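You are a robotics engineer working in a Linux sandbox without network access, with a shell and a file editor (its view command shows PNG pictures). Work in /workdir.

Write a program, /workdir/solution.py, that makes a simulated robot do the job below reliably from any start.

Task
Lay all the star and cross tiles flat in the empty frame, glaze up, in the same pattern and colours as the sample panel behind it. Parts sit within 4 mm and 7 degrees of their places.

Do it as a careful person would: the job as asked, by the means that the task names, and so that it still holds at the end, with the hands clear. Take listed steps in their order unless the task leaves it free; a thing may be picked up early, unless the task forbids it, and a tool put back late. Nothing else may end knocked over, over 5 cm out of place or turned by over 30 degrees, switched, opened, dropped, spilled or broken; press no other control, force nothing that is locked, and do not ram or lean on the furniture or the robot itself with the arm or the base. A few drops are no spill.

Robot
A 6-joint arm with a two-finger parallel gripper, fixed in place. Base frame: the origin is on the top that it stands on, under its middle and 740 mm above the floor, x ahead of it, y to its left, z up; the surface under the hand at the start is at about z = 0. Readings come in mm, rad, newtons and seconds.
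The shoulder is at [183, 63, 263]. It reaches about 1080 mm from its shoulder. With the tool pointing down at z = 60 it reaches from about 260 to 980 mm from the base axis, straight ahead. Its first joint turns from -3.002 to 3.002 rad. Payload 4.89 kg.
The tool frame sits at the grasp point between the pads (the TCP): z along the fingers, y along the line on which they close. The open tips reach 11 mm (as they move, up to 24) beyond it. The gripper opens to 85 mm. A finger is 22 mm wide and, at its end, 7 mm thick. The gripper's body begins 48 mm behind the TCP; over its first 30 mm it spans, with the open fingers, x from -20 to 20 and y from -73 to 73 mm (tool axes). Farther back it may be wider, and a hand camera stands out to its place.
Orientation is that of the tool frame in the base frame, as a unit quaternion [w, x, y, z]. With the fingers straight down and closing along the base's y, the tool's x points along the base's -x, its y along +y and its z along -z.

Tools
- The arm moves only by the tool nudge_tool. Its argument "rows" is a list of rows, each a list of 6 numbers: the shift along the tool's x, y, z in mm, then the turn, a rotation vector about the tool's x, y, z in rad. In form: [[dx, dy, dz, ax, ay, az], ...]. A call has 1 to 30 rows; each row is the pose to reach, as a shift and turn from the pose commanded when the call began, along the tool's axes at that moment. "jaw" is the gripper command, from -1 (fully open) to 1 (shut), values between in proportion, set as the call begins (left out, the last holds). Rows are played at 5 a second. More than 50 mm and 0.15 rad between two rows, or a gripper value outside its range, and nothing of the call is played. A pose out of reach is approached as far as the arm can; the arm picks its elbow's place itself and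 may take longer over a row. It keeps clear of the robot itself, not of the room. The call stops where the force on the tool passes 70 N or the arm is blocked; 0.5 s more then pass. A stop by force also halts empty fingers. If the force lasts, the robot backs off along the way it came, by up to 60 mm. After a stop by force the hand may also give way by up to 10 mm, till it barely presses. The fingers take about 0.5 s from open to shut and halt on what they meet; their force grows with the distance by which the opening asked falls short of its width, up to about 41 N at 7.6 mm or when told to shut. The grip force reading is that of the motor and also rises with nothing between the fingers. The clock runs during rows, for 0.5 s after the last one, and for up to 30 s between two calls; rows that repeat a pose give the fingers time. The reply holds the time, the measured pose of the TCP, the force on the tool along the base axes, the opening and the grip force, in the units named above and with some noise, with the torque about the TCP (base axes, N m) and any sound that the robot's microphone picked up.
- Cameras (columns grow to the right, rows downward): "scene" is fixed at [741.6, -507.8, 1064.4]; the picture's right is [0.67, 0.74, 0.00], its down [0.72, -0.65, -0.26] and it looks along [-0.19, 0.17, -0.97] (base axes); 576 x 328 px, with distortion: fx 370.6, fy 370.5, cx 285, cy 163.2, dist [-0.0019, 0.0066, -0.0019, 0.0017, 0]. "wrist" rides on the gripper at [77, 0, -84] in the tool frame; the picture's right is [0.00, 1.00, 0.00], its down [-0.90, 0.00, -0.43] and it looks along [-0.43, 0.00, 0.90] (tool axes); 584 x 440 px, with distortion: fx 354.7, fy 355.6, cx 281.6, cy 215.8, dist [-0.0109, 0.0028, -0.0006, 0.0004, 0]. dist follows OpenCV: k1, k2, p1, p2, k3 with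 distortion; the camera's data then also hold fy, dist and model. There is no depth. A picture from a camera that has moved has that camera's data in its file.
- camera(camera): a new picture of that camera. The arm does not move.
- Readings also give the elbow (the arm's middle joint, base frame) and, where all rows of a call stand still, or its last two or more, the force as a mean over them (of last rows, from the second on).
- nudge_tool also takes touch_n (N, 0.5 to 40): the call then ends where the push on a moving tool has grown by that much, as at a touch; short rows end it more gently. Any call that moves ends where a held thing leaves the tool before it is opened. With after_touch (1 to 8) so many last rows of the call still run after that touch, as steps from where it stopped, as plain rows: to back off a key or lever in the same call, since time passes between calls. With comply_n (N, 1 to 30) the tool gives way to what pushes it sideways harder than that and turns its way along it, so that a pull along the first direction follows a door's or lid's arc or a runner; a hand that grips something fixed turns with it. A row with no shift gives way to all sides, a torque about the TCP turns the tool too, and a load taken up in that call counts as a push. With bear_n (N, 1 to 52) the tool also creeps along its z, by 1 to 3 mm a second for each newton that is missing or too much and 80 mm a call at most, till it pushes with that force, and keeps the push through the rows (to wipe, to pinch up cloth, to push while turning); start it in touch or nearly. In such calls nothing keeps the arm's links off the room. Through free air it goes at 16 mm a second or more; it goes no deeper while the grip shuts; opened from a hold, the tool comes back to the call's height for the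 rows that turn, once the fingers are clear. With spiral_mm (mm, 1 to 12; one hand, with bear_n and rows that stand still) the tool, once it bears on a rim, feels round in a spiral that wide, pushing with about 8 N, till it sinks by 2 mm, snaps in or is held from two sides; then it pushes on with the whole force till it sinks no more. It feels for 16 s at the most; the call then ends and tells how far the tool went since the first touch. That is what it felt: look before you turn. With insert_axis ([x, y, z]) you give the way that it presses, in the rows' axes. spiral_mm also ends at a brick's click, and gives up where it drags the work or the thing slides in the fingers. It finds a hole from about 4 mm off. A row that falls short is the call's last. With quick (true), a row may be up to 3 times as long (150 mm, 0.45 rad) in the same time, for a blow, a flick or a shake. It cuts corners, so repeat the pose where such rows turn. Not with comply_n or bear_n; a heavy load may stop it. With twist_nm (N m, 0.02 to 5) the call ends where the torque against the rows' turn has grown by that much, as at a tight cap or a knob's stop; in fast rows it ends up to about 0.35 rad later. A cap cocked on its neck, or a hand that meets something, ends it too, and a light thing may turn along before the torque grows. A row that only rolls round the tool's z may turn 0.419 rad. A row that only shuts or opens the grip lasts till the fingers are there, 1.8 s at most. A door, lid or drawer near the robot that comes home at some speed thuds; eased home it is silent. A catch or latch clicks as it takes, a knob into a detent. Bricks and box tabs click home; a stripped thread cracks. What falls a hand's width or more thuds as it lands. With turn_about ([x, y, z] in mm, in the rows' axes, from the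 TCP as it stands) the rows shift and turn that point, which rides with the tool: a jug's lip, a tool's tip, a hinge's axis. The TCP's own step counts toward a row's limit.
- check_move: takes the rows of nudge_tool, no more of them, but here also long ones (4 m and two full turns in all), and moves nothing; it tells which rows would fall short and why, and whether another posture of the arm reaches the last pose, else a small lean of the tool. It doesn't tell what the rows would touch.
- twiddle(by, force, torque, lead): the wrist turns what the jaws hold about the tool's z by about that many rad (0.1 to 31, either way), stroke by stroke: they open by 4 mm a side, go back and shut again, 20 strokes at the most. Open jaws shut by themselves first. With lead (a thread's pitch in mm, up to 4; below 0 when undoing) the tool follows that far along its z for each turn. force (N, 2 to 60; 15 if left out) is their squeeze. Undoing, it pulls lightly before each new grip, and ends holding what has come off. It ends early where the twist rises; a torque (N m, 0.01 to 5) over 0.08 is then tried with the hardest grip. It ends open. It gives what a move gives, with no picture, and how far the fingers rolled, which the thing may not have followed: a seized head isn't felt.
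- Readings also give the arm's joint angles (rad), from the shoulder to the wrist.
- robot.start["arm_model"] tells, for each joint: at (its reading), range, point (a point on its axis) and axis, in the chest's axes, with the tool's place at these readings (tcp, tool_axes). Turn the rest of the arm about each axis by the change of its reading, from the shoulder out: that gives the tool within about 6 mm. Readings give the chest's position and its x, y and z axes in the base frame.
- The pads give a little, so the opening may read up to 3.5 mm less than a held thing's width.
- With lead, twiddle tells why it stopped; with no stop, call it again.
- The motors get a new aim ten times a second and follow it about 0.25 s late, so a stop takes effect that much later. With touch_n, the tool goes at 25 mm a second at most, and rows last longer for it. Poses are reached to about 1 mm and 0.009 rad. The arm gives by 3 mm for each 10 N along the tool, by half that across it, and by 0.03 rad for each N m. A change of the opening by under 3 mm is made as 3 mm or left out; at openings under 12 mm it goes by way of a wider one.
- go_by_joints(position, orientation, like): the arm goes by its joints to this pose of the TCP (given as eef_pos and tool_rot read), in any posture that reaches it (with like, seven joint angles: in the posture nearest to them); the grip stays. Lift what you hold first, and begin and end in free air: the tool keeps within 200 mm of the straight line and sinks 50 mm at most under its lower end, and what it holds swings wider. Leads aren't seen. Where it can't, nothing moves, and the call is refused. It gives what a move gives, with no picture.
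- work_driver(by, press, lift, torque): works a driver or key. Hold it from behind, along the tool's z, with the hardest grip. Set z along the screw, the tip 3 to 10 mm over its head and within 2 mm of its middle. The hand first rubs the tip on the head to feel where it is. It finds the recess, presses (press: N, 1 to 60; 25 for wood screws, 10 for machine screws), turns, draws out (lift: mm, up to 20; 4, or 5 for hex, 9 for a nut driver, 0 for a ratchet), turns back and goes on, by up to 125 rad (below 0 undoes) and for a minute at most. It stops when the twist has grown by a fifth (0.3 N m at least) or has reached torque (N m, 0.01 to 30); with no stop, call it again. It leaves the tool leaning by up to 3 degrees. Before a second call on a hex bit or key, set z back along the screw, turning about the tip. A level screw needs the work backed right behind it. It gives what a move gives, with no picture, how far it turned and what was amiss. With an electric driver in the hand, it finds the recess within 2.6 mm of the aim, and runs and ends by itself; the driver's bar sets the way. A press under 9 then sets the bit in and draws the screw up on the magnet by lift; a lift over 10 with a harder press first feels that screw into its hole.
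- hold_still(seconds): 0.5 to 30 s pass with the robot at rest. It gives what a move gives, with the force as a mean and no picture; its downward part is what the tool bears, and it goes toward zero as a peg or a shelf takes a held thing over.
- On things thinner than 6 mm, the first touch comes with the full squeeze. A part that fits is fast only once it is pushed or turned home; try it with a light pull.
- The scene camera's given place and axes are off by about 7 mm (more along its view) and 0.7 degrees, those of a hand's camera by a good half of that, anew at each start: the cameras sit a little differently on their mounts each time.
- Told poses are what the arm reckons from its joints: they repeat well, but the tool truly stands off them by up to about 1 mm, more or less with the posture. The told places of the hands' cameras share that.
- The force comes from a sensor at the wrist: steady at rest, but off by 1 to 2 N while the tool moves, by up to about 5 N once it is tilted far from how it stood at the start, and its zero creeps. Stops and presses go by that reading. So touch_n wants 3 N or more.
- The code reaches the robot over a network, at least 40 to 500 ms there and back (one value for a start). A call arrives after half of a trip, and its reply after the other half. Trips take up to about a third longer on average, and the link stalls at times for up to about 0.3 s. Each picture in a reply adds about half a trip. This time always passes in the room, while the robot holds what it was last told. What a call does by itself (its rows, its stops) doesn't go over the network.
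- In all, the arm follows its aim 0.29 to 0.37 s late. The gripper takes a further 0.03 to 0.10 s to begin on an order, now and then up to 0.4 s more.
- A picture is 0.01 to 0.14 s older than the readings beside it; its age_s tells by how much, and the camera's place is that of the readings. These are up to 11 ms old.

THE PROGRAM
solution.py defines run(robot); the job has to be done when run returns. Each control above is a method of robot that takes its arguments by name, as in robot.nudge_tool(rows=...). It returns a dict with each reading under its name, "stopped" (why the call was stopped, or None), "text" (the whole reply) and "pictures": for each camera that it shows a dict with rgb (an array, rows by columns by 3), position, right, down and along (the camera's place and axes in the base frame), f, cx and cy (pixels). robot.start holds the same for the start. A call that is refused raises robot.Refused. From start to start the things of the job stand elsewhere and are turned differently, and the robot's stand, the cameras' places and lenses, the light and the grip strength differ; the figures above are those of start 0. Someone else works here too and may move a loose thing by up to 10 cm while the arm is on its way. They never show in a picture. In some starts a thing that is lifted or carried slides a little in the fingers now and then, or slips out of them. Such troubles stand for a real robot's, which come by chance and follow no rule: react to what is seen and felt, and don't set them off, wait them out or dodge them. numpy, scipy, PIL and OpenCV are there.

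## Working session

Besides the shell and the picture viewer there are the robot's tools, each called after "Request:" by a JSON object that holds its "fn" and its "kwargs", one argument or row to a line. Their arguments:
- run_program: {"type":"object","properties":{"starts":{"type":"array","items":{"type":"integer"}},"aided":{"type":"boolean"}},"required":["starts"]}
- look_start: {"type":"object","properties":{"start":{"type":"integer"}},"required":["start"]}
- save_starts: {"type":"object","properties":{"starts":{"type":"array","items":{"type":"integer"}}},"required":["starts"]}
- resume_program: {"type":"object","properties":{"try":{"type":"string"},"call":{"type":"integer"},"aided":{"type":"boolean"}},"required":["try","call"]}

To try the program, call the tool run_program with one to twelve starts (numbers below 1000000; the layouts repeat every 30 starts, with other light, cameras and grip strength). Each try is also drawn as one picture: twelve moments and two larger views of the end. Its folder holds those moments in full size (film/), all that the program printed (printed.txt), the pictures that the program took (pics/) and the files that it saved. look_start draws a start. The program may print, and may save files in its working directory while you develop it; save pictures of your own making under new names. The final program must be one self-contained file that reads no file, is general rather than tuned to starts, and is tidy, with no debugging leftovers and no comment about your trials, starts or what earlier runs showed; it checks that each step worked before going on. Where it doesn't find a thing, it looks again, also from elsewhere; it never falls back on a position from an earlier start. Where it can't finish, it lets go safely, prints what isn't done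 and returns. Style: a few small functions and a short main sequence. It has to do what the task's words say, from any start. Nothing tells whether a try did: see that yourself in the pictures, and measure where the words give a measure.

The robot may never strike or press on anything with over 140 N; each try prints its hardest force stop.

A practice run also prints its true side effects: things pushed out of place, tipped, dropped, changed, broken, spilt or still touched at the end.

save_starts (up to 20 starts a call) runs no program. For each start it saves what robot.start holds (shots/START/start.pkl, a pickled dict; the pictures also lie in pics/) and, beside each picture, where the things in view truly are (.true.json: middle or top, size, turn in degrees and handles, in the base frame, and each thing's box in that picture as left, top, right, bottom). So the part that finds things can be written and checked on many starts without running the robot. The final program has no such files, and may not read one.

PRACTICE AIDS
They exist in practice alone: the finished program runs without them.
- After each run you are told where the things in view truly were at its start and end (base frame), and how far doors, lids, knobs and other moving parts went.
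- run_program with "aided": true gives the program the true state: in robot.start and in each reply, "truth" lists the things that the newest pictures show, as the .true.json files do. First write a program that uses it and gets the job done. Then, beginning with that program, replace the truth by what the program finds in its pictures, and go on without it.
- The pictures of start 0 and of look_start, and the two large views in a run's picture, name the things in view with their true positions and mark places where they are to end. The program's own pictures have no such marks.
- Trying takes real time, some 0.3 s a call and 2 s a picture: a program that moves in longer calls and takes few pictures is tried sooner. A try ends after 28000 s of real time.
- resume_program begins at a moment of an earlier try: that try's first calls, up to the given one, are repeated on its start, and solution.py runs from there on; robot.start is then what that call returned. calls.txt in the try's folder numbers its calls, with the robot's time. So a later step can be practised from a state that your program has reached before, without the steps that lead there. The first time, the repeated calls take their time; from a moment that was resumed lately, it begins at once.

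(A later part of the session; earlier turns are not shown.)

```bash
cd /workdir && cat src/p4_job.py
```

```text
# ---------------------------------------------------------------- the table as last seen

def lies_flat(tile):
    return tile.pose[2, 2] > np.cos(0.01) and min(abs(tile.pose[2, 3] - z) for z in (THICK, LAID)) < 0.5


def askew(tile):
    """Whether a tile is fallen or leans on something."""
    return tile.pose[2, 2] < np.cos(0.15)


def overlap(a, b):
    """The share of tile a that lies over or under tile b."""
    edges = tile_edges(a.kind)
    inner = apply(a.pose, edges.points - 3 * edges.normals)[::3]
    return (distance_outside(outline_of(b)[:, :2], inner) < 0).mean() if spread(a.pose, b.pose) < 100 else 0.0


def same_spot(a, b):
    return norm((middle_of(a) - middle_of(b))[:2]) < 30


def height_over(a, b):
    return middle_of(a)[2] - middle_of(b)[2]


def clashes(tile, others):
    """Whether a tile is said to be where another one is."""
    if fallen(tile):
        return any(fallen(t) and same_spot(tile, t) for t in others)
    return any(not fallen(t) and abs(height_over(tile, t)) < 4 and overlap(tile, t) > 0.2 for t in others)


class Bench:
    """Where the frame and the tiles are, and which tile belongs where."""

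    def __init__(self, frame):
        self.frame, self.sample, self.pattern, self.tiles = frame, None, [], []
        self.doubted = False    # whether something went amiss in the frame since it was last measured
        self.glimpses = []      # where the last view hinted at a missing tile without showing it well enough

    def place(self, index):
        kind, local = self.pattern[index]
        return Tile(kind, raised(self.frame @ local, LAID))

    def in_frame(self, point, margin=0.0):
        return bool((abs(apply(inv(self.frame), point)[:2]) < OUTSIDE[2] + margin).all())

    def laid(self):
        return [t for t in self.tiles if self.in_frame(middle_of(t))]

    def laid_in_frame_axes(self):
        return [Tile(t.kind, inv(self.frame) @ t.pose) for t in self.laid()]

    def move_frame(self, frame):
        shift = frame @ inv(self.frame)
        self.tiles = [Tile(t.kind, shift @ t.pose) if self.in_frame(middle_of(t)) else t for t in self.tiles]
        self.frame = frame

    def offset(self, tile, index):
        """How far a tile is from a place of the pattern: (distance, angle)."""
        if tile.kind != self.pattern[index].kind:
            return np.inf, np.inf
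        place = self.place(index)
        angle = min(norm(difference(T, tile.pose)[3:]) for T in turns_of(place))
        return norm(middle_of(tile) - middle_of(place)), angle

    def seated(self, share):
        """The tiles that lie within this share of the tolerance round a place, by place."""
        return {k: t for t in self.laid() for k in range(len(self.pattern))
                if (np.array(self.offset(t, k)) < share * np.array(TOLERANCE)).all()}

    def done(self):
        """The tiles that are well seated and don't crowd a place that is still empty, by place."""
        seated = self.seated(0.75)
        holes = [outline_of(self.place(k)) for k in range(len(self.pattern)) if k not in seated]
        return {k: t for k, t in seated.items() if all(gap_between(outline_of(t), hole) > -0.4 for hole in holes)}

    def spare_tiles(self):
        done = self.done().values()
        return [t for t in self.tiles if not any(t is other for other in done)]

    def missing(self):
        return Counter(place.kind for place in self.pattern) - Counter(tile.kind for tile in self.tiles)

    def forget(self, tile):
        self.tiles = [t for t in self.tiles if t is not tile]

    def solids(self, near, but=None):
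        """(outline, height) of what stands near a point."""
        (a, b), (c, d) = INSIDE[2], OUTSIDE[2]
        rails = [rectangle(c, (d - b) / 2) + [0, s * (b + d) / 2] for s in (-1, 1)]
        rails += [rectangle((c - a) / 2, d) + [s * (a + c) / 2, 0] for s in (-1, 1)]
        parts = [(INSIDE, FLOOR)] + [(rail, RIM) for rail in rails] if self.in_frame(near, 90) else []
        return ([(turned(part, heading(self.frame)) + self.frame[:2, 3], z) for part, z in parts]
                + [(turned(FOOT, heading(self.sample)) + self.sample[:2, 3], FOOT_TOP)]
                + [footprint(t) for t in self.tiles if t is not but and norm((middle_of(t) - near)[:2]) < 125])

    def snug(self, index):
        """A place of the pattern, shifted a little where that keeps it clear of its neighbours."""
        place = self.place(index)
        outline = outline_of(place)
        others = [other for other, top in self.solids(middle_of(place))
                  if top > FLOOR and gap_between(other, outline) < 4]

        def merit(shift):
            return min([1.3] + [gap_between(other, outline + shift) for other in others]) - 0.2 * norm(shift)

        steps = np.linspace(-1.6, 1.6, 9)
        return Tile(place.kind, pose(max(((x, y, 0) for x in steps for y in steps), key=merit)) @ place.pose)

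    def refine(self, views, tile, reaches=(5, 3, 2, 1, 1)):
        """Fits a tile to the views, as lying flat on table or bed unless it clearly doesn't."""
        free, quality = fit_tile(views, tile, FREE, reaches)
        fits, eye, seen = [(quality - 0.12, free, quality)], views[0].eye, middle_of(free)
        for height in (THICK, LAID):
            middle = eye + (seen - eye) * (height - eye[2]) / (seen[2] - eye[2])
            if self.in_frame(middle, -15) if height == LAID else not self.in_frame(middle):
                T = level(*middle, heading(free.pose)) @ level(*-OUTLINE[tile.kind].mean(0))
                flat, quality = fit_tile(views, Tile(tile.kind, T), FLAT, (2, 1, 1))
                fits.append((quality, flat, quality))
        return max(fits, key=lambda option: option[0])[1:]

    def shown(self, view, tile):
        """Whether a view would show a tile well enough to judge it."""
        distance = norm(view.eye - middle_of(tile))
        covered = any(height_over(t, tile) > 4 and overlap(tile, t) > 0.1 for t in self.tiles)
        return (distance < 480 and view.eye[2] > 0.6 * distance and in_full_view(view, tile, 0.85)
                and not covered and not fallen(tile))

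    def recheck(self, views):
        """Follows the known tiles and forgets those that are gone or recorded twice; True if any was.

        A single view from afar only tells whether a tile is still there.
        """
        kept = []
        for tile in self.tiles:
            showing, quality = [view for view in views if self.shown(view, tile)], 1.0
            if len(showing) == 1 and norm(showing[0].eye - middle_of(tile)) > 240:
                seen, quality = fit_tile(showing, tile, FLAT, (4, 2, 1, 1))
                showing = showing if quality < 0.6 or spread(seen.pose, tile.pose) > 3.5 else []
            if showing:
                tile, quality = self.refine(showing, tile, (4, 2, 1, 1))
            kept += [tile] * int(quality > 0.55 and not (showing and clashes(tile, kept)))
        gone, self.tiles = len(kept) < len(self.tiles), kept
        return gone

    def unexplained(self, view, bodies):
        """A view with the known tiles and the sample painted over; with bodies, also their sides and all wood.

        A tile that doesn't show as it should may have another one lying on it.
        """
        rest, smooth = deepcopy(view), cv2.blur(view.rgb, (3, 3))
        wood, clay = browns(smooth)
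        rest.erase([apply(self.sample, lifted(OUTSIDE))])
        for tile in self.tiles:
            if not self.shown(view, tile) or fit_tile([view], tile, FLAT, (3, 1))[1] > 0.85:
                rest.erase(faces_of(tile) if bodies else [outline_of(tile)])
            elif bodies:
                rest.erase([outline_of(tile)], ~clay | (smooth[..., 2] < 0.25 * smooth[..., 0]))
        if bodies:
            rest.erase([apply(beneath(self.sample), lifted(FOOT, z)) for z in (0, FOOT_TOP / 2, FOOT_TOP)])
            rest.erase([apply(self.frame, lifted(OUTSIDE, z)) for z in (0, RIM / 2, RIM)], wood)
        return rest

    def discover(self, view, centre, half):
        """Looks in a view for the tiles that are missing; from close by, also for fallen ones.

        A part of a cross looks like a smaller tile, so all crosses are tried and the largest that fits wins.
        """
        missing, close, known = list(self.missing()), norm(view.eye - centre) < 320, len(self.tiles)
        if not missing:
            return
        kinds = missing + [kind for kind in CROSSES if kind not in missing and set(missing) & set(CROSSES)]
        rest, bare = self.unexplained(view, False), self.unexplained(view, True)
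        roughs = [tile for height in (THICK, LAID + THICK / 2)
                  for tile in spot_tiles(rest, centre, half, height, kinds, 0.3 if close else 0.5)]
        odd = [best_of(fit_fallen([bare], tile) for tile in options)
               for options in (spot_fallen(bare, centre, half, missing) if close else ())]
        down = [tile for tile, score in odd if score > 0.7 and fallen(tile) and not clashes(tile, self.tiles)]
        fits = [self.refine([rest], rough) for rough in roughs + [tile for tile, _ in odd if not fallen(tile)]]
        fits.sort(key=lambda f: -f[1] ** 2 * len(tile_edges(f[0].kind).points) ** 0.3 * (1 + 0.2 * lies_flat(f[0])))
        for tile, quality in fits:
            glaze_up = lies_flat(tile) or (tile.kind in STARS and quality > 0.85)
            if self.plausible(rest, tile) and (glaze_up or not any(same_spot(tile, t) for t in down)):
                rest.erase([outline_of(tile)])
                down = [t for t in down if not same_spot(tile, t)]
                self.add(view, tile)
        for tile in down:
            self.add(view, tile)
        self.glimpses = [middle_of(tile) for tile in [t for t, quality in fits if quality > 0.62] + down
                         if self.missing()[tile.kind] and not any(same_spot(tile, t) for t in self.tiles[known:])]

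    def add(self, view, tile):
        """Records a tile if one of its kind is missing and the view shows all of it."""
        if in_full_view(view, tile) and self.missing()[tile.kind] and not clashes(tile, self.tiles):
            self.tiles.append(tile)

    def plausible(self, view, tile):
        """Whether a view bears a tile out, at a place where one can lie."""
        middle = middle_of(tile)
        return (fit_tile([view], tile, STEADY, (1,))[1] > (0.7 if lies_flat(tile) else 0.62)
                and (lies_flat(tile) or (THICK - 3 < middle[2] < LAID + 30 and norm(view.eye - middle) < 320))
                and (tile.kind not in STARS or glaze_of(view, tile.pose) == tile.kind) and not fallen(tile)
                and not clashes(tile, self.tiles))

    def track_frame(self, view):
        """Follows the frame; False where the view doesn't show it as expected."""
        frame, quality = fit_frame(view, self.frame, self.laid_in_frame_axes(), STEADY, (4, 2, 1, 1))
        if quality > 0.48:
            self.move_frame(frame)
        return quality > 0.48


# ---------------------------------------------------------------- taking stock

def glimpse_frame(arm):
    """Rough poses of the frame from either camera, turning the hand on the spot for further looks."""
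    pictures = list(arm.robot.start["pictures"].values())
    for roll in (None, -1.5, 0.0, 1.5, 2.8, -2.8):
        if roll is not None:
            goal = raised(arm.tool, max(0, 330 - arm.tool[2, 3])) @ level(yaw=roll - roll_of(arm.tool[None])[0])
            arm.travel(goal, 330)
            pictures = [arm.robot.camera(camera=name)["pictures"][name] for name in ("scene", "wrist")]
        score, frame = max((spot_frame(View(picture)) for picture in pictures), key=lambda match: match[0])
        if score > 0.55:
            yield frame


def sample_guesses(frame):
    """The sample leans behind one of the frame's long sides."""
    return [frame @ level(yaw=yaw) @ pose((0, 310, 130), (62 * DEG, 0, 0)) for yaw in (0, np.pi)]


# Views of the frame: the hand's turn, the distance, the lean of the line of sight, and its offset to the side.
ALL_ROUND = [(2.2, 350, 0.1, 80), (0.8, 230, 0.5, 0), (-0.8, 340, 0.0, -80), (-2.2, 210, 0.4, 0)]


def find_frame(arm):
    """Finds the frame and, from views all round it, how the wrist camera sits on its mount."""
    for frame in glimpse_frame(arm):
        arm.panels, arm.hub = sample_guesses(frame), frame[:3, 3]
        arm.back_out(330)
        outward, way = np.arctan2(frame[1, 3], frame[0, 3]) - 0.25, -np.sign(roll_of(arm.tool[None])[0] + 1e-9)
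        views = []
        for turn, distance, lean, aside in ALL_ROUND:
            facing = level(*frame[:3, 3], outward + way * turn)
            view = arm.aim(apply(facing, (0, aside, 0)), distance, facing[:3, :3] @ (lean, 0, -1),
                           heading(facing) + np.array([-0.3, 0, 0.3]))
            if view is not None and not views:
                score, nearer = spot_frame(view, frame[:3, 3], 350)
                frame = nearer if score > 0.55 else frame
            views += [view] * (view is not None)
        if len(views) >= 3:
            mount, frame, quality = calibrate(views, frame)
            if quality > 0.85:
                arm.mount = mount
                return frame
    raise Stuck("the empty frame wasn't found")


def keep_frame(arm, bench, view):
    """True if the frame is where it was.  Where a view doesn't show that, looks for it from higher up."""
    if bench.track_frame(view):
        return True
    for distance, lean in ((400, 0), (360, 0.4), (360, -0.4)):
        view = arm.aim(bench.frame[:3, 3], distance, bench.frame[:3, :3] @ (lean, 0, -1))
        for rough in (bench.frame, spot_frame(view, bench.frame[:3, 3], 350, False)[1]) if view else ():
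            rough = rough @ level(yaw=np.pi * (rough[:3, 0] @ bench.frame[:3, 0] < 0))
            frame, quality = fit_frame(view, rough, bench.laid_in_frame_axes(), FLAT, (8, 4, 2, 1, 1))
            if quality > 0.7:
                moved = norm(difference(bench.frame, frame) * [1, 1, 1, 150, 150, 150])
                bench.move_frame(frame)
                return moved < 1.5
    raise Stuck("the frame is no longer to be seen")


def read_sample(arm, bench):
    """Finds the sample panel and takes the pattern from it."""
    guesses = sample_guesses(bench.frame)
    scene = View(arm.robot.start["pictures"]["scene"])
    guesses.sort(key=lambda guess: -np.ptp(scene.plan(guess, 100, 5)[0], axis=2).mean())
    for distance, aside in ((340, 0), (400, 0.3), (400, -0.3)):
        for guess in guesses:
            view = arm.aim(guess[:3, 3], distance, guess[:3, :3] @ [aside, -0.2, -1],
                           heading(guess) + np.array([60, 75, 90, 105, 120]) * DEG)
            panel = view and spot_panel(view, guess)
            if panel is None:
                continue
            colours = [glaze_of(view, panel @ place) for place in STAR_PLACES]
            if None not in colours:
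                if (panel[:3, 3] - bench.frame[:3, 3]) @ bench.frame[:3, 1] < 0:
                    bench.frame = bench.frame @ level(yaw=np.pi)
< truncated lines 294-586 >
...         arm.lower(raised(tool, -2), 1.5)
                stroke = path(arm.tool, goal @ inv(tile.pose) @ arm.tool, 3, 0.05)
                arm.follow([arm.tool] * 5 + stroke, bear_n=6, insert_axis=(-arm.tool[2, :3]).tolist())
                bench.forget(tile)
            arm.rise(HOVER)
            return True
    return False


def push(arm, bench, tile, strokes, tries):
    """Pushes a tile with the shut fingertips along one of several strokes, each a (cost, start, end)."""
    hands = [(8 * abs(tilt), hand_pose(quarter * np.pi / 2, tilt) @ level(z=-tip_reach(0)))
             for quarter, tilt in product(range(4), [0, *TILTS])]
    costs, starts, ends = zip(*((cost + slant, start @ hand, end @ hand)
                                for (cost, start, end), (slant, hand) in product(strokes, hands)))
    costs += np.maximum(room_cost(arm, starts, HOVER), room_cost(arm, ends, HOVER))
    others = bench.solids(middle_of(tile), tile)
    gaps = ((k, min(finger_gap(T, [0], others) for T in np.linspace(starts[k], ends[k], 4)))
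            for k in np.argsort(costs) if costs[k] < np.inf)
    clear = islice(((costs[k] + 3 * max(4 - gap, 0), k) for k, gap in gaps if gap > 0), 24)
    for _, k in in_turn(sorted(clear), tries)[:6]:
        if arm.travel(raised(starts[k], HOVER), 100) and arm.can_reach(starts[k], ends[k]):
            arm.grip()
            if arm.lower(starts[k], 1.5):
                arm.follow(path(arm.tool, ends[k], 4), touch_n=5)
                bench.forget(tile)
            arm.rise(HOVER)
            return True
    return False


def ways_out(arm, bench, tile):
    """The straight shifts that leave a tile, and an upright hand over it, more room; the best first."""
    cover, low, (x, y, _) = lifted(footprint(tile)[0]), body_of(tile)[:, 2].min(), middle_of(tile)
    others = [other for other, top in bench.solids(middle_of(tile), tile) if top > low + 2]

    def room(shift):
        return min([22] + [gap_between(other, cover + shift) for other in others])

    def merit(shift):
        hand = pose(shift) @ level(x, y, CRUISE) @ hand_pose(np.arctan2(y, x))
        return 0.2 * min(clearance([hand], arm.panels)[0], 30) + room(shift) - 0.05 * norm(shift)

    least = min(room(0), 0) - 0.5
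    shifts = [max(takewhile(lambda shift: room(shift) > least, np.outer(range(0, 49, 4), way)), key=merit)
              for way in lifted(circle(24))]
    return sorted(filter(np.any, shifts), key=merit, reverse=True)


def slide_out(arm, bench, tile, tries):
    shifts = ways_out(arm, bench, tile)
    return bool(shifts) and slide(arm, bench, tile, pose(shifts[0]) @ tile.pose, tries)


def sweep_out(arm, bench, tile, tries):
    """Pushes a tile to where it has more room, as low down as the fingers get behind it."""
    strokes, heights = [], (5, FLOOR + 4, RIM + 3, LAID + 3)
    for (rank, shift), height in product(enumerate(ways_out(arm, bench, tile)), heights):
        way = level(yaw=np.arctan2(shift[1], shift[0]))
        body = apply(inv(way), body_of(tile))
        upper = body[body[:, 2] > height + 3]
        if len(upper):
            ends = body[:, 0].min() - 15, upper[:, 0].min() + norm(shift)
            strokes.append((rank / 2 + height / 8, *(way @ level(x, upper[:, 1].mean(), height) for x in ends)))
    return bool(strokes) and push(arm, bench, tile, strokes, tries)


def take_neighbour(arm, bench, tile, tries):
    """Sets aside a neighbour of a tile, if possible one that alone keeps the fingers from it."""
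    options = []
    for other in bench.tiles:
        if other is not tile and not fallen(other) and gap_between(outline_of(other), outline_of(tile)) < 12:
            plans, without = plan_grips(arm, bench, other, other), copy(bench)
            without.forget(other)
            if plans:
                options.append((plans[0].cost + 100 * (not plan_grips(arm, without, tile, tile)), other, plans))
    _, other, plans = min(options, key=lambda option: option[0], default=(0, None, []))
    if grasp(arm, plans, tries // 3):
        bench.forget(other)
        set_aside(arm, bench, Tile(other.kind, inv(arm.tool) @ other.pose), [resting(other.kind).pose])
    return bool(plans)


def attempt(means, arm, bench, tile, tries):
    """Works on a tile by the first of several means that there is room for; each returns whether there was."""
    for use in in_turn(means, tries):
        if use(arm, bench, tile, tries):
            return


def make_room(arm, bench, tile, tries):
    attempt([slide_out, take_neighbour, sweep_out], arm, bench, tile, tries)


# ---------------------------------------------------------------- righting a fallen tile

def measure_fallen(arm, bench, tile):
    """A fallen tile as seen from two sides, or None if it isn't there."""
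    point, across = body_of(tile).mean(0), tile.pose[:3, 2 if slope(tile.pose) > 0.8 else 0]
    first = arm.aim(point, 210, -0.5 * across - [0, 0, 1])
    second = arm.aim(point, 210, 0.5 * across - [0, 0, 1], unlike=[first])
    views = [bench.unexplained(view, True) for view in (first, second) if view is not None]
    roughs = [t for view in views for options in spot_fallen(view, point, 70, [tile.kind]) for t in options]
    roughs = [t for t in roughs + [tile] if views and same_spot(t, tile)]
    grounds = (FLOOR * bench.in_frame(point), None)
    tile, score = best_of(fit_fallen(views, rough, ground) for rough in roughs for ground in grounds)
    return tile if score > 0.7 and fallen(tile) else None


def crest_of(tile):
    """A spot on the glaze near the top of a standing tile, with x pointing at its back and z up its face."""
    x, y, z = -tile.pose[:3, 2]
    axes = level(yaw=np.arctan2(y, x)) @ pose(turn=(0, -np.arcsin(z), 0))
    outline = apply(inv(axes), outline_of(tile))
    top = outline[:, 2].max()
    return axes @ level(*outline[outline[:, 2] > top - 12, :2].mean(0), top - 10)


def can_topple(bench, tile):
    """Whether a standing tile has room to come down on its back."""
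    outline, low = outline_of(tile), body_of(tile)[:, 2].min()
    down = outline + np.outer(outline[:, 2] - low + THICK, beneath(crest_of(tile))[:3, 0])
    return all(gap_between(other, down) > 0 for other, top in bench.solids(middle_of(tile)) if top > low + 4)


def move_standing(arm, bench, tile, tries):
    """Pinches a standing tile by its faces and stands it on a free spot."""
    crest, solids = crest_of(tile), bench.solids(middle_of(tile))
    tools = [crest @ level(THICK / 2, 0, tip_reach(THICK)) @ hand_pose(yaw * DEG) for yaw in (-90, 90)]
    plans = [Plan(cost - play, tool, THICK, THICK + play, False)
             for (cost, tool), play in product(zip(room_cost(arm, tools, HOVER), tools), (14, 7))
             if cost < np.inf and finger_gap(tool, (THICK, THICK + play), solids) > 1]
    if grasp(arm, sorted(plans, key=lambda plan: plan.cost), tries // 3):
        rest = resting(tile.kind, 90, np.arctan2(-tile.pose[2, 1], -tile.pose[2, 0]) / DEG)
        set_aside(arm, bench, Tile(tile.kind, inv(arm.tool) @ tile.pose), [rest.pose])
        arm.rise(HOVER)
    return bool(plans)


def topple(arm, bench, tile, tries):
    """Pushes a standing tile over onto its back, rising as it tips."""
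    crest = crest_of(tile)
    face = raised(beneath(crest), crest[2, 3])
    return push(arm, bench, tile, [(0, face @ level(-21, 0, -3), face @ level(21, 0, 6))], tries)


def stand_up(arm, bench, tile, tries):
    """Takes a tile that lies on its face with a slanted hand and sets it down on a side.

    Where there is no room for that, it only moves the tile to where there is.
    """
    mirror = (0.5 ** 0.5, 0.5 ** 0.5, 0) if tile.kind == "corner" else (0, 1, 0)
    twin = Tile(tile.kind, tile.pose @ pose((0, 0, -THICK), np.pi * np.array(mirror)))
    sides = sides_of(tile.kind)

    def sides_for(tool):
        """Those that can go down with the pads level and the camera on top of the hand."""
        rises = [(side @ inv(tile.pose) @ tool)[2] for side in sides]
        return [side for side, (x, y, z, _) in zip(sides, rises) if x > 0 and abs(y) < 0.1 and z < -0.42]

    def can_stand(tool):
        held, rests = Tile(tile.kind, inv(tool) @ tile.pose), sides_for(tool)
        return bool(rests) and free_landing(arm, bench, held, tile.pose, rests) is not None

    plans = plan_grips(arm, bench, twin, twin)
    plan = grasp(arm, [plan for plan in plans if tries % 2 == 0 and can_stand(plan.tool)] + plans, tries // 2)
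    if not plans:
        make_room(arm, bench, twin, tries)
    elif plan is not None:
        held = Tile(tile.kind, inv(arm.tool) @ tile.pose)
        if can_stand(plan.tool):
            set_aside(arm, bench, held, sides_for(plan.tool))
        else:
            tools = (twin.pose @ grip_pose(tile.kind, grip, tilt, DEEP) for tilt in TILTS for grip in GRIPS[tile.kind])
            hold = next((inv(tile.pose) @ tool for tool in tools if can_stand(tool)), None)
            set_aside(arm, bench, held, [resting(tile.kind, 180).pose], hold)
        arm.rise(HOVER)


def turn_tile(arm, bench, tile, tries):
    """Brings a fallen tile a quarter turn nearer to lying glaze up, and looks what came of it."""
    missing, point = bench.missing(), middle_of(tile)
    bench.forget(tile)
    tile = measure_fallen(arm, bench, tile)
    if tile is not None:
        if slope(tile.pose) < 0.8:
            stand_up(arm, bench, tile, tries)
        else:
            attempt([topple, move_standing, sweep_out], arm, bench, tile, tries + (not can_topple(bench, tile)))
        point = arm.tool[:3, 3]
    look_for(arm, bench, point, missing)


# ---------------------------------------------------------------- the job

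MOST_MOVES = 80
PATIENCE = 9    # after so many moves without a gain, the record of the tiles is made anew


def next_move(bench, tried):
    """(tile, place, tries so far) to go on with: fallen tiles, strays in the frame, crosses, and last stars."""
    moves, done = [], bench.done()
    for tile in bench.spare_tiles():
        tries = sum(t.kind == tile.kind and spread(t.pose, tile.pose) < 10 and fallen(t) == fallen(tile) for t in tried)
        stray = bench.in_frame(middle_of(tile), 10)
        for index in range(len(bench.pattern)) if tries < 5 else ():
            place = bench.place(index)
            if place.kind == tile.kind and index not in done:
                taken = any(t is not tile and overlap(place, t) > 0.1 for t in bench.tiles)
                distance = norm(middle_of(tile) - middle_of(place))
                rank = (tries // 3, not fallen(tile), taken, not stray, -round(middle_of(tile)[2] / 5) * stray,
                        tile.kind in STARS, tries // 2, round(spread(tile.pose, bench.frame)),
                        distance if stray else -distance)
                moves.append((rank, tile, index, tries))
    return min(moves, key=lambda move: move[0])[1:] if moves else None


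def look_at_place(arm, bench, index):
    """Backs off from a place and checks the tiles there."""
    point = middle_of(bench.place(index))
    above = level(*(point - 15 * arm.tool[:3, 0] - arm.tool[:3, 3])[:2], 85 - arm.tool[2, 3]) @ arm.tool
    observe(arm, bench, arm.look() if arm.travel(above) else arm.aim(point, 220), point, 150)


def bring(arm, bench, tile, index, plans, tries):
    """Picks a tile up and lays it in its place, or else on a spot from where it can be taken better."""
    plan = grasp(arm, plans, tries)
    if plan is None:
        return
    bench.forget(tile)
    held = Tile(tile.kind, inv(arm.tool) @ tile.pose)
    held = lay(arm, bench, held, index) if plan.direct else held
    if held is None:
        look_at_place(arm, bench, index)
    elif arm.holds():
        set_aside(arm, bench, held, [resting(held.kind).pose])
    bench.doubted |= plan.direct and index not in bench.done()


def move_tile(arm, bench, tile, index, tries):
    """One try at getting a tile nearer to its place, and a search if a tile was lost on the way."""
    missing, point, place = bench.missing(), middle_of(tile), bench.place(index)
    tile = look_closely(arm, bench, tile, place)
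    if tile is not None:
        plans = plan_grips(arm, bench, tile, place)
        home = min(turns_of(place), key=lambda T: norm(difference(T, tile.pose)[3:]))
        if plans:
            bring(arm, bench, tile, index, plans, tries)
        elif norm(difference(home, tile.pose) * [1, 1, 5, 30, 30, 30]) < 12:
            slide(arm, bench, tile, home, tries)
        else:
            make_room(arm, bench, tile, tries)
        point = arm.tool[:3, 3]
    look_for(arm, bench, point, missing)


def inspect(arm, bench):
    """Measures the tiles in the frame from two sides."""
    for _ in range(3):
        point = raised(bench.frame, LAID)[:3, 3]
        views = [arm.aim(point, 270, bench.frame[:3, :3] @ (lean, 0, -1)) for lean in (0.3, -0.3)]
        views = [view for view in views if view is not None]
        if views and keep_frame(arm, bench, views[-1]):
            bench.recheck(views)
            bench.doubted = False
            return
    raise Stuck("the frame can't be looked at")


def lay_panel(arm, bench):
    """Brings tile after tile to its place, till a last look shows nothing more that can be done."""
    tried, counts, sought, inspected = [], [], None, False
    while len(tried) < MOST_MOVES:
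        if bench.doubted:
            inspect(arm, bench)
        counts.append(len(bench.done()))
        if (len(counts) - np.argmax(counts)) % PATIENCE == 0 or (inspected and not next_move(bench, tried)):
            take_stock(arm, bench)
        elif bench.missing() != sought:
            survey(arm, bench)
        sought, move = bench.missing(), next_move(bench, tried)
        if move is not None:
            tile, index, tries = move
            tried.append(tile)
            if fallen(tile):
                turn_tile(arm, bench, tile, tries)
            else:
                move_tile(arm, bench, tile, index, tries)
        elif inspected:
            return
        inspected = move is None
        bench.doubted |= inspected


def withdraw(arm):
    """Sets down whatever is still held and takes the hand clear."""
    if arm.holds():
        arm.sink()
        arm.rise(30, arm.opening + 8)
    if arm.tool[2, 3] < 120:
        arm.rise(140 - arm.tool[2, 3])


def report(bench):
    if bench is None or not bench.pattern:
        print("Not done: no tile was laid.")
        return
    seated = bench.seated(1)
    undone = [place.kind for k, place in enumerate(bench.pattern) if k not in seated]
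    if undone:
        print("Not done: these tiles aren't in their places:", ", ".join(undone))
    else:
        print("All tiles lie in the frame as in the sample.")


def run(robot):
    arm, bench = Arm(robot), None
    try:
        bench = Bench(find_frame(arm))
        read_sample(arm, bench)
        lay_panel(arm, bench)
    except (Stuck, robot.Refused) as reason:
        print("Stopped:", reason)
    withdraw(arm)
    report(bench)
```

```bash
cd /workdir && sed -n 290,590p src/p4_job.py
```

```text
            colours = [glaze_of(view, panel @ place) for place in STAR_PLACES]
            if None not in colours:
                if (panel[:3, 3] - bench.frame[:3, 3]) @ bench.frame[:3, 1] < 0:
                    bench.frame = bench.frame @ level(yaw=np.pi)
                arm.panels, bench.sample = [panel], panel
                bench.pattern = CROSS_PLACES + [Tile(*star) for star in zip(colours, STAR_PLACES)]
                return
    raise Stuck("the sample panel wasn't found")


def observe(arm, bench, view, centre, half):
    """Brings the record up to date with a view; False where that had to be broken off."""
    if view is None or (bench.in_frame(centre) and not keep_frame(arm, bench, view)):
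        return False
    bench.discover(view, centre, half)
    if bench.recheck([view]):
        bench.discover(view, centre, half)
    return True


# Points of the table round the frame, in its axes, the likeliest first.
ROUND = [(300, 190), (300, -90), (0, 170), (-290, 160), (-290, -90), (0, -230), (280, -260),
         (450, 50), (280, 330), (-280, 320), (-420, 30), (-250, -260)]


def survey(arm, bench, spots=()):
    """Looks round the table, then closely at some spots, where the scene camera hints at a tile, in the frame
    and all round, till every tile of the pattern has been seen."""
    points = list(apply(bench.frame, lifted([(-70, 0), (70, 0)] + ROUND, THICK)))
    for point in points[2:]:
        if bench.missing():
            observe(arm, bench, arm.aim(point, 360), point, 300)
    for point in [*spots, *hints(arm, bench), *points]:
        look_for(arm, bench, point)


def take_stock(arm, bench):
    """Forgets the tiles that aren't in their places, as one may have been mistaken, and finds them anew."""
    spots = [middle_of(tile) for tile in bench.spare_tiles() if askew(tile) or bench.in_frame(middle_of(tile))]
    bench.tiles = list(bench.done().values())
    survey(arm, bench, spots)


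def hints(arm, bench):
    """Points where the scene camera shows something like a missing tile."""
    if not bench.missing():
        return []
    scene = View(arm.robot.camera(camera="scene")["pictures"]["scene"])
    scene.erase([apply(bench.sample, lifted(OUTSIDE))])
    points = [middle_of(t) for t in spot_tiles(scene, bench.frame[:3, 3], 560, THICK, list(bench.missing()), 0.5)]
    return [p for p in points if all(norm((middle_of(t) - p)[:2]) > 45 for t in bench.tiles)][:4]


def look_for(arm, bench, point, but=Counter()):
    """Looks from close by and from several sides round a point for the missing tiles, but for some.

    What a view only gives a glimpse of gets a look of its own.
    """
    point, views = np.array([*point[:2], THICK]), []
    for distance, lean in ((260, (0, 0)), (220, (0.3, 0.2)), (220, (-0.3, 0.2)), (240, (0, -0.4))):
        if bench.missing() - but:
            views.append(arm.aim(point, distance, (*lean, -1), unlike=views[1:]))
            if observe(arm, bench, views[-1], point, 220) and bench.glimpses and bench.missing() - but:
                spot = np.array([*bench.glimpses[0][:2], LAID])
                observe(arm, bench, arm.aim(spot, 220, (*lean, -1)), spot, 150)


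# ---------------------------------------------------------------- gripping

# In the tile's axes: where the pads meet it, the way the camera looks, the width between the pads,
# how far the tips go below the glaze, and how much less this grip is liked than the best.
Grip = namedtuple("Grip", "x y yaw width depth cost")
GRIPS = {
    "cross": [Grip(0, 0, 45, 52.3, 9, 0), Grip(24.5, 0, 0, 21.4, 9, 2), Grip(24.5, 0, 180, 21.4, 9, 4)],
    "edge": [Grip(0, 24.5, 90, 21.4, 9, 0), Grip(0, 24.5, -90, 21.4, 9, 2),
             Grip(0, 19.8, 0, 37.6, 6, 4), Grip(0, 19.8, 180, 37.6, 6, 4)],
    "corner": [Grip(24.5, 5.85, 0, 9.7, 6, 0), Grip(5.85, 24.5, 90, 9.7, 6, 0),
               Grip(24.5, 5.85, 180, 9.7, 6, 8), Grip(5.85, 24.5, -90, 9.7, 6, 8)],
    **{kind: [Grip(0, 0, 0, 77.2, 6, 0), Grip(0, 0, 22.5, 68.2, 6, 7)] for kind in STARS}}
TILTS = np.array([10, 20, 30, 38, 45, -10, -18, -26, -33]) * DEG    # for where an upright hand won't do
SHALLOW, DEEP = 3.5, 11.5
Plan = namedtuple("Plan", "cost tool width opening direct")
HOVER = 50.0    # how far above its grip the hand looks at a tile


def finger_gap(tool, openings, solids):
    """The least sideways gap between the fingers and whatever reaches up to them."""
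    points = apply(tool, np.vstack([finger_points(opening) for opening in openings]))
    low = [(outline, points[points[:, 2] < top + 1]) for outline, top in solids]
    return min([distance_outside(outline, p).min() for outline, p in low if len(p)] + [20 * (points[:, 2].min() > 1)])


def finger_lift(tool, openings, solids):
    """How far the tool must stay above a pose for the fingers to clear what is under them."""
    points = apply(tool, np.vstack([finger_points(opening) for opening in openings]))
    heights = [(points[distance_outside(outline, points) < 1.5, 2], top) for outline, top in solids]
    return max([top + 1.3 - z.min() for z, top in heights if len(z)] + [1.3 - points[:, 2].min(), 0])


@lru_cache(None)
def grip_pose(kind, grip, tilt, depth):
    """The tool's pose on a tile, in the tile's axes; depth is that of the pads' lowest corners.

    Slanted fingers are moved along the pads till they clear the rest of the tile.
    """
    for shift in (0, 2, -2, 4, -4, 6, -6, 8, -8):
        tips = level(grip.x, grip.y, 11 * abs(np.sin(tilt)) - depth, grip.yaw * DEG) @ level(shift) @ hand_pose(0, tilt)
        tool = tips @ level(z=-tip_reach(grip.width))
        if finger_gap(raised(tool, THICK), [grip.width + 12], [(OUTLINE[kind], THICK)]) > 2.5:
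            break
    return tool


def room_cost(arm, tools, above):
    """Grows as the arm's room shrinks at tool poses and above them; infinite where there is too little."""
    room = np.minimum(clearance(tools, arm.panels), clearance([raised(T, above) for T in tools], arm.panels))
    return np.where(room > 10, np.maximum(35 - room, 0) / 5, np.inf)


def plan_grips(arm, bench, tile, place):
    """The ways to pick a tile up, best first; a direct one also allows laying it in its place."""
    others, plans = bench.solids(middle_of(tile), tile), []
    for grip in GRIPS[tile.kind]:
        for tilt, depth in [(0, grip.depth), (0, SHALLOW)] + [(tilt, DEEP) for tilt in TILTS]:
            hold = grip_pose(tile.kind, grip, tilt, depth)
            tools = np.array([T @ hold for T in turns_of(tile)])
            laying = room_cost(arm, [T @ hold for T in turns_of(place)], 25).min() if tilt == 0 else np.inf
            costs = grip.cost + room_cost(arm, tools, HOVER) + min(laying, 15) + 6 * abs(tilt) + 8 * (depth == SHALLOW)
            costs += 0.5 * abs(roll_of(tools) - roll_of(arm.tool[None]))
            for tool, cost in zip(tools, costs):
                for play in (12, 7) if cost < np.inf else ():
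                    opening = min(grip.width + play, OPEN)
                    gap = finger_gap(tool, (grip.width, opening), others)
                    if gap > 1.5:
                        tight = 1.5 * max(5 - gap, 0) + (play < 10)
                        plans.append(Plan(cost + tight, tool, grip.width, opening, laying < 15))
    return sorted(plans, key=lambda plan: plan.cost)


def look_closely(arm, bench, tile, place):
    """The tile as seen from just above, and from a second side unless it lies flat; None if it is gone."""
    point = middle_of(tile)
    hovers = [raised(plan.tool, HOVER) for plan in plan_grips(arm, bench, tile, place)[:4]]
    view = arm.look() if any(arm.travel(hover) for hover in hovers) else arm.aim(point, 220)
    if not observe(arm, bench, view, point, 150):
        return None
    alike = [t for t in bench.spare_tiles() if t.kind == tile.kind and spread(t.pose, tile.pose) < 25 and not fallen(t)]
    tile = min(alike, key=lambda t: spread(t.pose, tile.pose), default=None)
    if tile is None or lies_flat(tile):
        return tile
    across = (view.eye - point) * [1, 1, 0]
    other = arm.aim(middle_of(tile), 220, 0.45 * across / max(norm(across), 1) - [0, 0, 1], unlike=[view])
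    bench.forget(tile)
    tile, quality = bench.refine([v for v in (view, other) if v], tile, (8, 5, 3, 2, 1, 1))
    bench.tiles += [tile] * int(quality > 0.55)
    return tile if quality > 0.55 else None


def in_turn(options, tries):
    """The options, beginning with a later one after each failed try."""
    first = tries % max(len(options), 1)
    return options[first:] + options[:first]


def grasp(arm, plans, tries):
    """Shuts the fingers on a tile by the first plan that the arm can reach.  Returns the plan, or None."""
    for plan in in_turn(plans, 2 * tries)[:12]:
        above, off = raised(plan.tool, 20), difference(arm.tool, plan.tool)
        if (norm(off[3:]) > 0.3 or spread(arm.tool, above) > 30) and not arm.travel(raised(plan.tool, HOVER)):
            continue
        if not arm.can_reach(above, plan.tool):
            continue
        arm.follow(path(arm.tool, above, 15) + [above] * 2, plan.opening)
        if arm.settle(above, 1.2) and arm.lower(plan.tool, 0.9):
            arm.grip(plan.width)
            if -4.5 < arm.opening - plan.width < (3 if plan.direct else 9):
                return plan
        arm.rise(HOVER, plan.opening)
        break
    return None


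def feel_held(arm, view, held):
    """The held tile's pose in the tool's axes as far as a view shows it, or None if it has slid away."""
    expected = Tile(held.kind, arm.tool @ held.pose)
    if view.shows(posed_edges(expected).points).sum() < 12:
        return held
    fits = [(*fit_tile([view], expected, sigmas, reaches), doubt) for sigmas, doubt in ((FLAT, 0), (FREE, 0.06))
            for reaches in ((3, 2, 1, 1), (9, 6, 4, 2, 1, 1))]
    tile, quality, _ = max(fits, key=lambda option: option[1] - option[2])
    return Tile(held.kind, inv(arm.tool) @ tile.pose) if quality > 0.6 else None


def best_landing(arm, bench, held, targets, extra=0.0):
    """Of these poses for the held tile, the best to let go at: (the pose, the tool's pose), or None."""
    tools = np.array([T @ inv(held.pose) for T in targets])
    costs = extra + room_cost(arm, tools, 25) + 0.5 * abs(roll_of(tools) - roll_of(arm.tool[None]))
    options = []
    for k in [k for k in np.argsort(costs) if costs[k] < np.inf][:8]:
        lift = max(1.0, finger_lift(tools[k], (arm.opening, arm.opening + 8), bench.solids(targets[k][:3, 3])))
        options.append((costs[k] + lift, targets[k], raised(tools[k], lift)))
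    return min(options, key=lambda option: option[0])[1:] if options else None


def carry(arm, bench, held, target):
    """Carries the held tile to above a pose; False where that failed.

    It goes higher if it is held by a leg and may droop, if it is slanted, and if another tile may lean on it.
    """
    top = max([LAID] + [footprint(tile)[1] for tile in bench.tiles]) + 20 * (SYMMETRY[held.kind] == 1)
    above = raised(target, top + 10 - body_of(Tile(held.kind, target))[:, 2].min()) @ inv(held.pose)
    leant_on = any(askew(tile) and spread(tile.pose, arm.tool) < 90 for tile in bench.tiles)
    extra = 40 * max(slope(target), slope(arm.tool @ held.pose), leant_on)
    return arm.travel(above, above[2, 3] + extra) and arm.holds()


def let_go(arm, bench, held, play):
    bench.tiles.append(Tile(held.kind, arm.tool @ held.pose))
    arm.rise(30, arm.opening + play)


def lay(arm, bench, held, index):
    """Lays the held tile in its place.  Returns the tile as it is held where that can't be done."""
    for _ in range(4):
        landing = best_landing(arm, bench, held, turns_of(bench.place(index))) if arm.holds() else None
        if landing is None or not carry(arm, bench, held, landing[0]):
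            break
        view = arm.look()
        seen = feel_held(arm, view, held)
        if seen is None:
            break
        held = seen
        outline = outline_of(Tile(held.kind, arm.tool @ held.pose))
        view.hide(np.vstack([outline + [0, 0, 1], outline - [0, 0, THICK]]))
        if not keep_frame(arm, bench, view):
            continue
        landing = best_landing(arm, bench, held, turns_of(bench.snug(index)))
        if landing is None or slope(landing[1]) > 15 * DEG or not carry(arm, bench, held, landing[0]):
            break
        target, tool = landing
        if arm.settle(raised(tool, LAID + THICK + 4 - (tool @ held.pose)[2, 3]), 0.9):
            arm.lower(tool, 0.6)
        if arm.holds() and arm.tool[2, 3] - tool[2, 3] < 3:
            let_go(arm, bench, Tile(held.kind, inv(arm.tool) @ target), 8)
            return None
        arm.rise(20)
    return held


def spot_cost(arm, bench, spot, here):
    """Grows as a spot of the table leaves less room for a tile and an upright hand, or is no short way off."""
    point = spot[:3, 3]
    gap = min([distance_outside(outline, [point])[0] for outline, _ in bench.solids(point)] + [70])
    if gap < TIP + 7:
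        return np.inf
    hands = [raised(spot, 30) @ hand_pose(yaw) for yaw in np.arange(0, 360, 45) * DEG]
    return (70 - gap) / 3 + 2 * np.median(room_cost(arm, hands, HOVER)) + abs(spread(spot, here) - 80) / 100


def free_landing(arm, bench, held, here, rests, hold=None):
    """The best landing on the table round the frame for a tile that is to rest in one of these ways, or None.

    Where a hold is given (a tool pose in the tile's axes), the arm should have room to take it up again by that.
    """
    spots = [bench.frame @ level(x, y) for x in range(-330, 331, 30) for y in range(-230, 171, 30)]
    spots = sorted(((spot_cost(arm, bench, T, here), T) for T in spots), key=lambda spot: spot[0])[:40]
    costs, targets = zip(*((cost, T @ level(yaw=yaw) @ rest)
                           for (cost, T), yaw, rest in product(spots, np.arange(0, 360, 30) * DEG, rests)))
    later = 0 if hold is None else np.minimum(room_cost(arm, np.array(targets) @ hold, HOVER), 40)
    return best_landing(arm, bench, held, targets, np.array(costs) + later)


def set_aside(arm, bench, held, rests, hold=None):
    """Puts the held tile down on a free spot, or else right where it is."""
    landing = free_landing(arm, bench, held, arm.tool @ held.pose, rests, hold)
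    there = landing is not None and carry(arm, bench, held, landing[0])
    if there:
        arm.lower(landing[1], 1.5)
    if arm.holds() and (not there or arm.tool[2, 3] > landing[1][2, 3] + 6):
        arm.sink()
    if arm.holds():
        let_go(arm, bench, held, 14)


# ---------------------------------------------------------------- freeing a tile that no grip fits

def slide(arm, bench, tile, goal, tries):
    """Slides a tile to a pose under the shut fingertips, or under their lower edge where the hand must slant."""
    spots, others = {(grip.x, grip.y) for grip in GRIPS[tile.kind]}, bench.solids(middle_of(tile), tile)
    tools = [tile.pose @ level(*spot) @ hand_pose(yaw * DEG, tilt) @ level(11 * np.sign(tilt), 0, -tip_reach(0))
             for spot, yaw, tilt in product(spots, range(0, 360, 30), [0, *TILTS])]
    costs = room_cost(arm, tools, HOVER) + [30 * slope(T) + max(3 - finger_gap(T, [0], others), 0) for T in tools]
    for tool in in_turn([tools[k] for k in np.argsort(costs) if costs[k] < np.inf], tries)[:4]:
        if arm.travel(raised(tool, HOVER), 100):
            arm.grip()
            if arm.settle(raised(tool, 12), 1.2):
                arm.lower(raised(tool, -2), 1.5)
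                stroke = path(arm.tool, goal @ inv(tile.pose) @ arm.tool, 3, 0.05)
                arm.follow([arm.tool] * 5 + stroke, bear_n=6, insert_axis=(-arm.tool[2, :3]).tolist())
                bench.forget(tile)
            arm.rise(HOVER)
```

```bash
cd /workdir && head -30 runs/052_start6/log.txt; sed -n 30,50p runs/052_start6/calls.txt | cut -c1-260; grep -n hold_still runs/052_start6/calls.txt; tail -20 runs/052_start6/solution.py | cut -c1-400
```

```text
[5 1255s] FALLEN cross@@[114.7 413.2  10.6] low1.5 tip176 down-47 n58 -> None
[13 1296s] LOOK_FOR [114.9 413.7   3.6] {'cross': 1} -> {'cross': 2} ['white@[ -2.8 436.6  14. ] y5.5 s0.0', 'corner@[ 79.1 504.9  30. ] y-42.2 s0.0', 'corner@[197.6 399.3  30. ] y49.1 s0.0', 'edge@[249.3 461.   30. ] y48.7 s0.0', 'edge@[137.  451.8  30. ] y-41.3 s0.0']
[38 1356s] HINTS [array([333.2, 571.9,  14. ])]
[42 1363s] FRAME REFOUND False [216.3 542.5  -0. ] 48.69
[48 1391s] LOOK_FOR [333.2 571.9  14. ] {'corner': 1, 'cross': 1} -> {'corner': 1, 'cross': 1} ['edge@[299. 524.  30.] y48.4 s0.0', 'edge@[246.2 462.   30. ] y46.7 s0.0', 'edge@[319.1 571.4  44.7] y-69.4 s1.0']
[58 1424s] LOOK_FOR [172.1 487.4  14. ] {'corner': 1, 'cross': 1} -> {'corner': 1} ['edge@[299.2 522.7  30. ] y48.4 s0.0', 'yellow@[ 83.1 366.8  14. ] y16.9 s0.0', 'cross@@[118.8 419.6  33.3] low4.8 tip102 down46 n-127']
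[66 1437s] LOOK_FOR [261.  595.5  14. ] {'corner': 1} -> {'corner': 1} ['edge@[299.9 523.2  30. ] y48.5 s0.0', 'edge@[318.8 570.7  44.1] y-69.6 s0.9']
[75 1457s] LOOK_FOR [260.2 893.8  14. ] {'corner': 1} -> {'corner': 1} ['edge@[201.  937.6  14. ] y28.1 s0.0']
[85 1478s] LOOK_FOR [476.5 716.1  14. ] {'corner': 1} -> {'corner': 1} ['edge@[455.  773.7  14. ] y49.6 s0.0', 'cross@[486.1 723.8  14. ] y31.1 s0.0']
[95 1512s] LOOK_FOR [ 85.2 649.4  14. ] {'corner': 1} -> {'corner': 1} []
[105 1552s] LOOK_FOR [-91.2 419.   14. ] {'corner': 1} -> {'corner': 1} ['blue@[-102.7  562.6   14. ] y33.8 s0.0', 'yellow@[-153.9  452.1   14. ] y15.7 s0.0', 'white@[-83.4 352.6  14. ] y3.3 s0.0', 'white@[ -2.8 436.4  14. ] y5.5 s0.0']
[113 1585s] LOOK_FOR [101.9 260.3  14. ] {'corner': 1} -> {'corner': 1} ['blue@[128.2 258.3  14. ] y10.3 s0.0', 'yellow@[ 82.7 367.9  14. ] y16.8 s0.0']
[121 1604s] LOOK_FOR [394.2 395.4  14. ] {'corner': 1} -> {'corner': 1} []
[130 1622s] LOOK_FOR [595.2 592.7  14. ] {'corner': 1} -> {'corner': 1} []
[139 1636s] LOOK_FOR [463.6 920.8  14. ] {'corner': 1} -> {'corner': 1} ['edge@[455.  773.7  14. ] y49.6 s0.0']
[148 1676s] LOOK_FOR [139.4 967.3  14. ] {'corner': 1} -> {'corner': 1} ['edge@[201.  937.3  14. ] y28.2 s0.0']
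[156 1692s] LOOK_FOR [-208.5  528.3   14. ] {'corner': 1} -> {'corner': 1} ['blue@[-102.7  562.6   14. ] y33.8 s0.0', 'yellow@[-154.5  451.4   14. ] y15.7 s0.0']
[164 1714s] LOOK_FOR [-73.3 236.   14. ] {'corner': 1} -> {'corner': 1} ['white@[-83.2 352.7  14. ] y3.3 s0.0']
[172 1728s] LOOK_FOR [258.7 183.2  14. ] {'corner': 1} -> {'corner': 1} []
[172 1728s] survey 0 {'cross': 2} -> 17 {'corner': 1}
[176 1735s] FALLEN cross@@[118.8 419.6  33.3] low4.8 tip102 down46 n-127 -> cross@@[112.4 409.9  18.4] low0.7 tip158 down141 n-129
[181 1768s]   grasp cost 0.0 w 52.3 got 51.1 tilt 22 direct True [116.7 415.4  35.3]
[183 1775s] STOP stopped in row 19: the force on the tool changed by as much as was asked; the commanded pose now lies on the r [264.9, 340.5, 28.9] [-0.2, -0.2, 0.2] 51.1
[185 1779s]   set aside cross@@[264.5 340.2  10.5] low3.4 tip180 down114 n-125
[190 1785s] FALLEN cross@@[264.5 340.2  10.5] low3.4 tip180 down114 n-125 -> cross@@[264.9 341.1   7. ] low0.0 tip180 down-0 n-12
[195 1823s]   grasp cost 17.8 w 52.3 got 54.5 tilt 26 direct False [257.1 336.2  25.9]
[198 1835s]   set aside cross@@[269.8 254.7  28. ] low0.7 tip90 down135 n168
[203 1842s] FALLEN cross@@[269.8 254.7  28. ] low0.7 tip90 down135 n168 -> cross@@[270.6 255.6  27.3] low-0.0 tip90 down135 n168
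[203 1842s]   CAN TOPPLE True
[209 1878s]   TOPPLE True 0 [284.7 252.8 124.3]
30 58.1 s nudge_tool
31 58.5 s camera
32 61.2 s nudge_tool
33 61.6 s camera
34 63.3 s nudge_tool
35 63.7 s camera
36 66.2 s nudge_tool
37 66.7 s camera
38 67.0 s check_move
39 68.7 s nudge_tool
40 71.7 s nudge_tool
41 73.3 s nudge_tool
42 75.4 s nudge_tool
43 75.9 s camera
44 77.4 s nudge_tool
45 78.5 s nudge_tool
46 81.1 s nudge_tool
47 83.5 s nudge_tool
48 85.2 s nudge_tool
49 85.7 s camera
50 88.8 s nudge_tool
212:212 516.7 s hold_still
458:458 976.0 s hold_still
512:512 1076.1 s hold_still
519:519 1085.3 s hold_still
526:526 1094.2 s hold_still
533:533 1103.1 s hold_still
553:553 1138.2 s hold_still
560:560 1147.3 s hold_still
568:568 1157.1 s hold_still
575:575 1166.3 s hold_still
596:596 1202.5 s hold_still
603:603 1210.9 s hold_still
610:610 1219.3 s hold_still
617:617 1227.8 s hold_still
626:626 1244.6 s hold_still
809:809 1776.3 s hold_still
1129:1129 2383.0 s hold_still
1159:1159 2425.2 s hold_still
def _strip(x):
    if isinstance(x, dict): return {k: None if k == "rgb" else _strip(v) for k, v in x.items() if k != "truth"}
    if isinstance(x, (list, tuple)): return [_strip(v) for v in x]
    return x
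_run = run
def run(robot):
    rec = _Rec(robot); t0 = _tm.time()
    try: _run(rec)
    finally:
        _log("real", round(_tm.time() - t0), "cpu", round(_tm.process_time()))
        if type(robot).__name__ != "Fake": _pk.dump(_strip((robot.start, rec.calls)), open("rec.pkl", "wb"))

_ST = {'mount': [[0.9999929010714547, 0.0030119875815770455, 0.0022640091660978776, -1.2249206230145249], [-0.0030217022304904043, 0.9999861904114998, 0.004299802544963666, -0.12110754284961221], [-0.0022510269491942698, -0.004306613182519689, 0.9999881929105813, 7.58024770130488], [0.0, 0.0, 0.0, 1.0]], 'camera': [[-0.0018574084358826321, -0.9024506657250404, -0.43078921291779454, 76.929891940216
def _run(robot):
    arm = Arm.__new__(Arm); arm.robot, arm.mount, arm.camera, arm.asked = robot, np.array(_ST["mount"]), np.array(_ST["camera"]), OPEN
    arm.read(robot.hold_still(seconds=0.5)); bench = Bench(np.array(_ST["frame"])); bench.sample = np.array(_ST["sample"])
    arm.panels, arm.hub = [bench.sample], bench.frame[:3, 3]
    bench.pattern, bench.tiles = ([Tile(k, np.array(p)) for k, p in _ST[n]] for n in ("pattern", "tiles"))
    lay_panel(arm, bench)
    withdraw(arm); report(bench)
```

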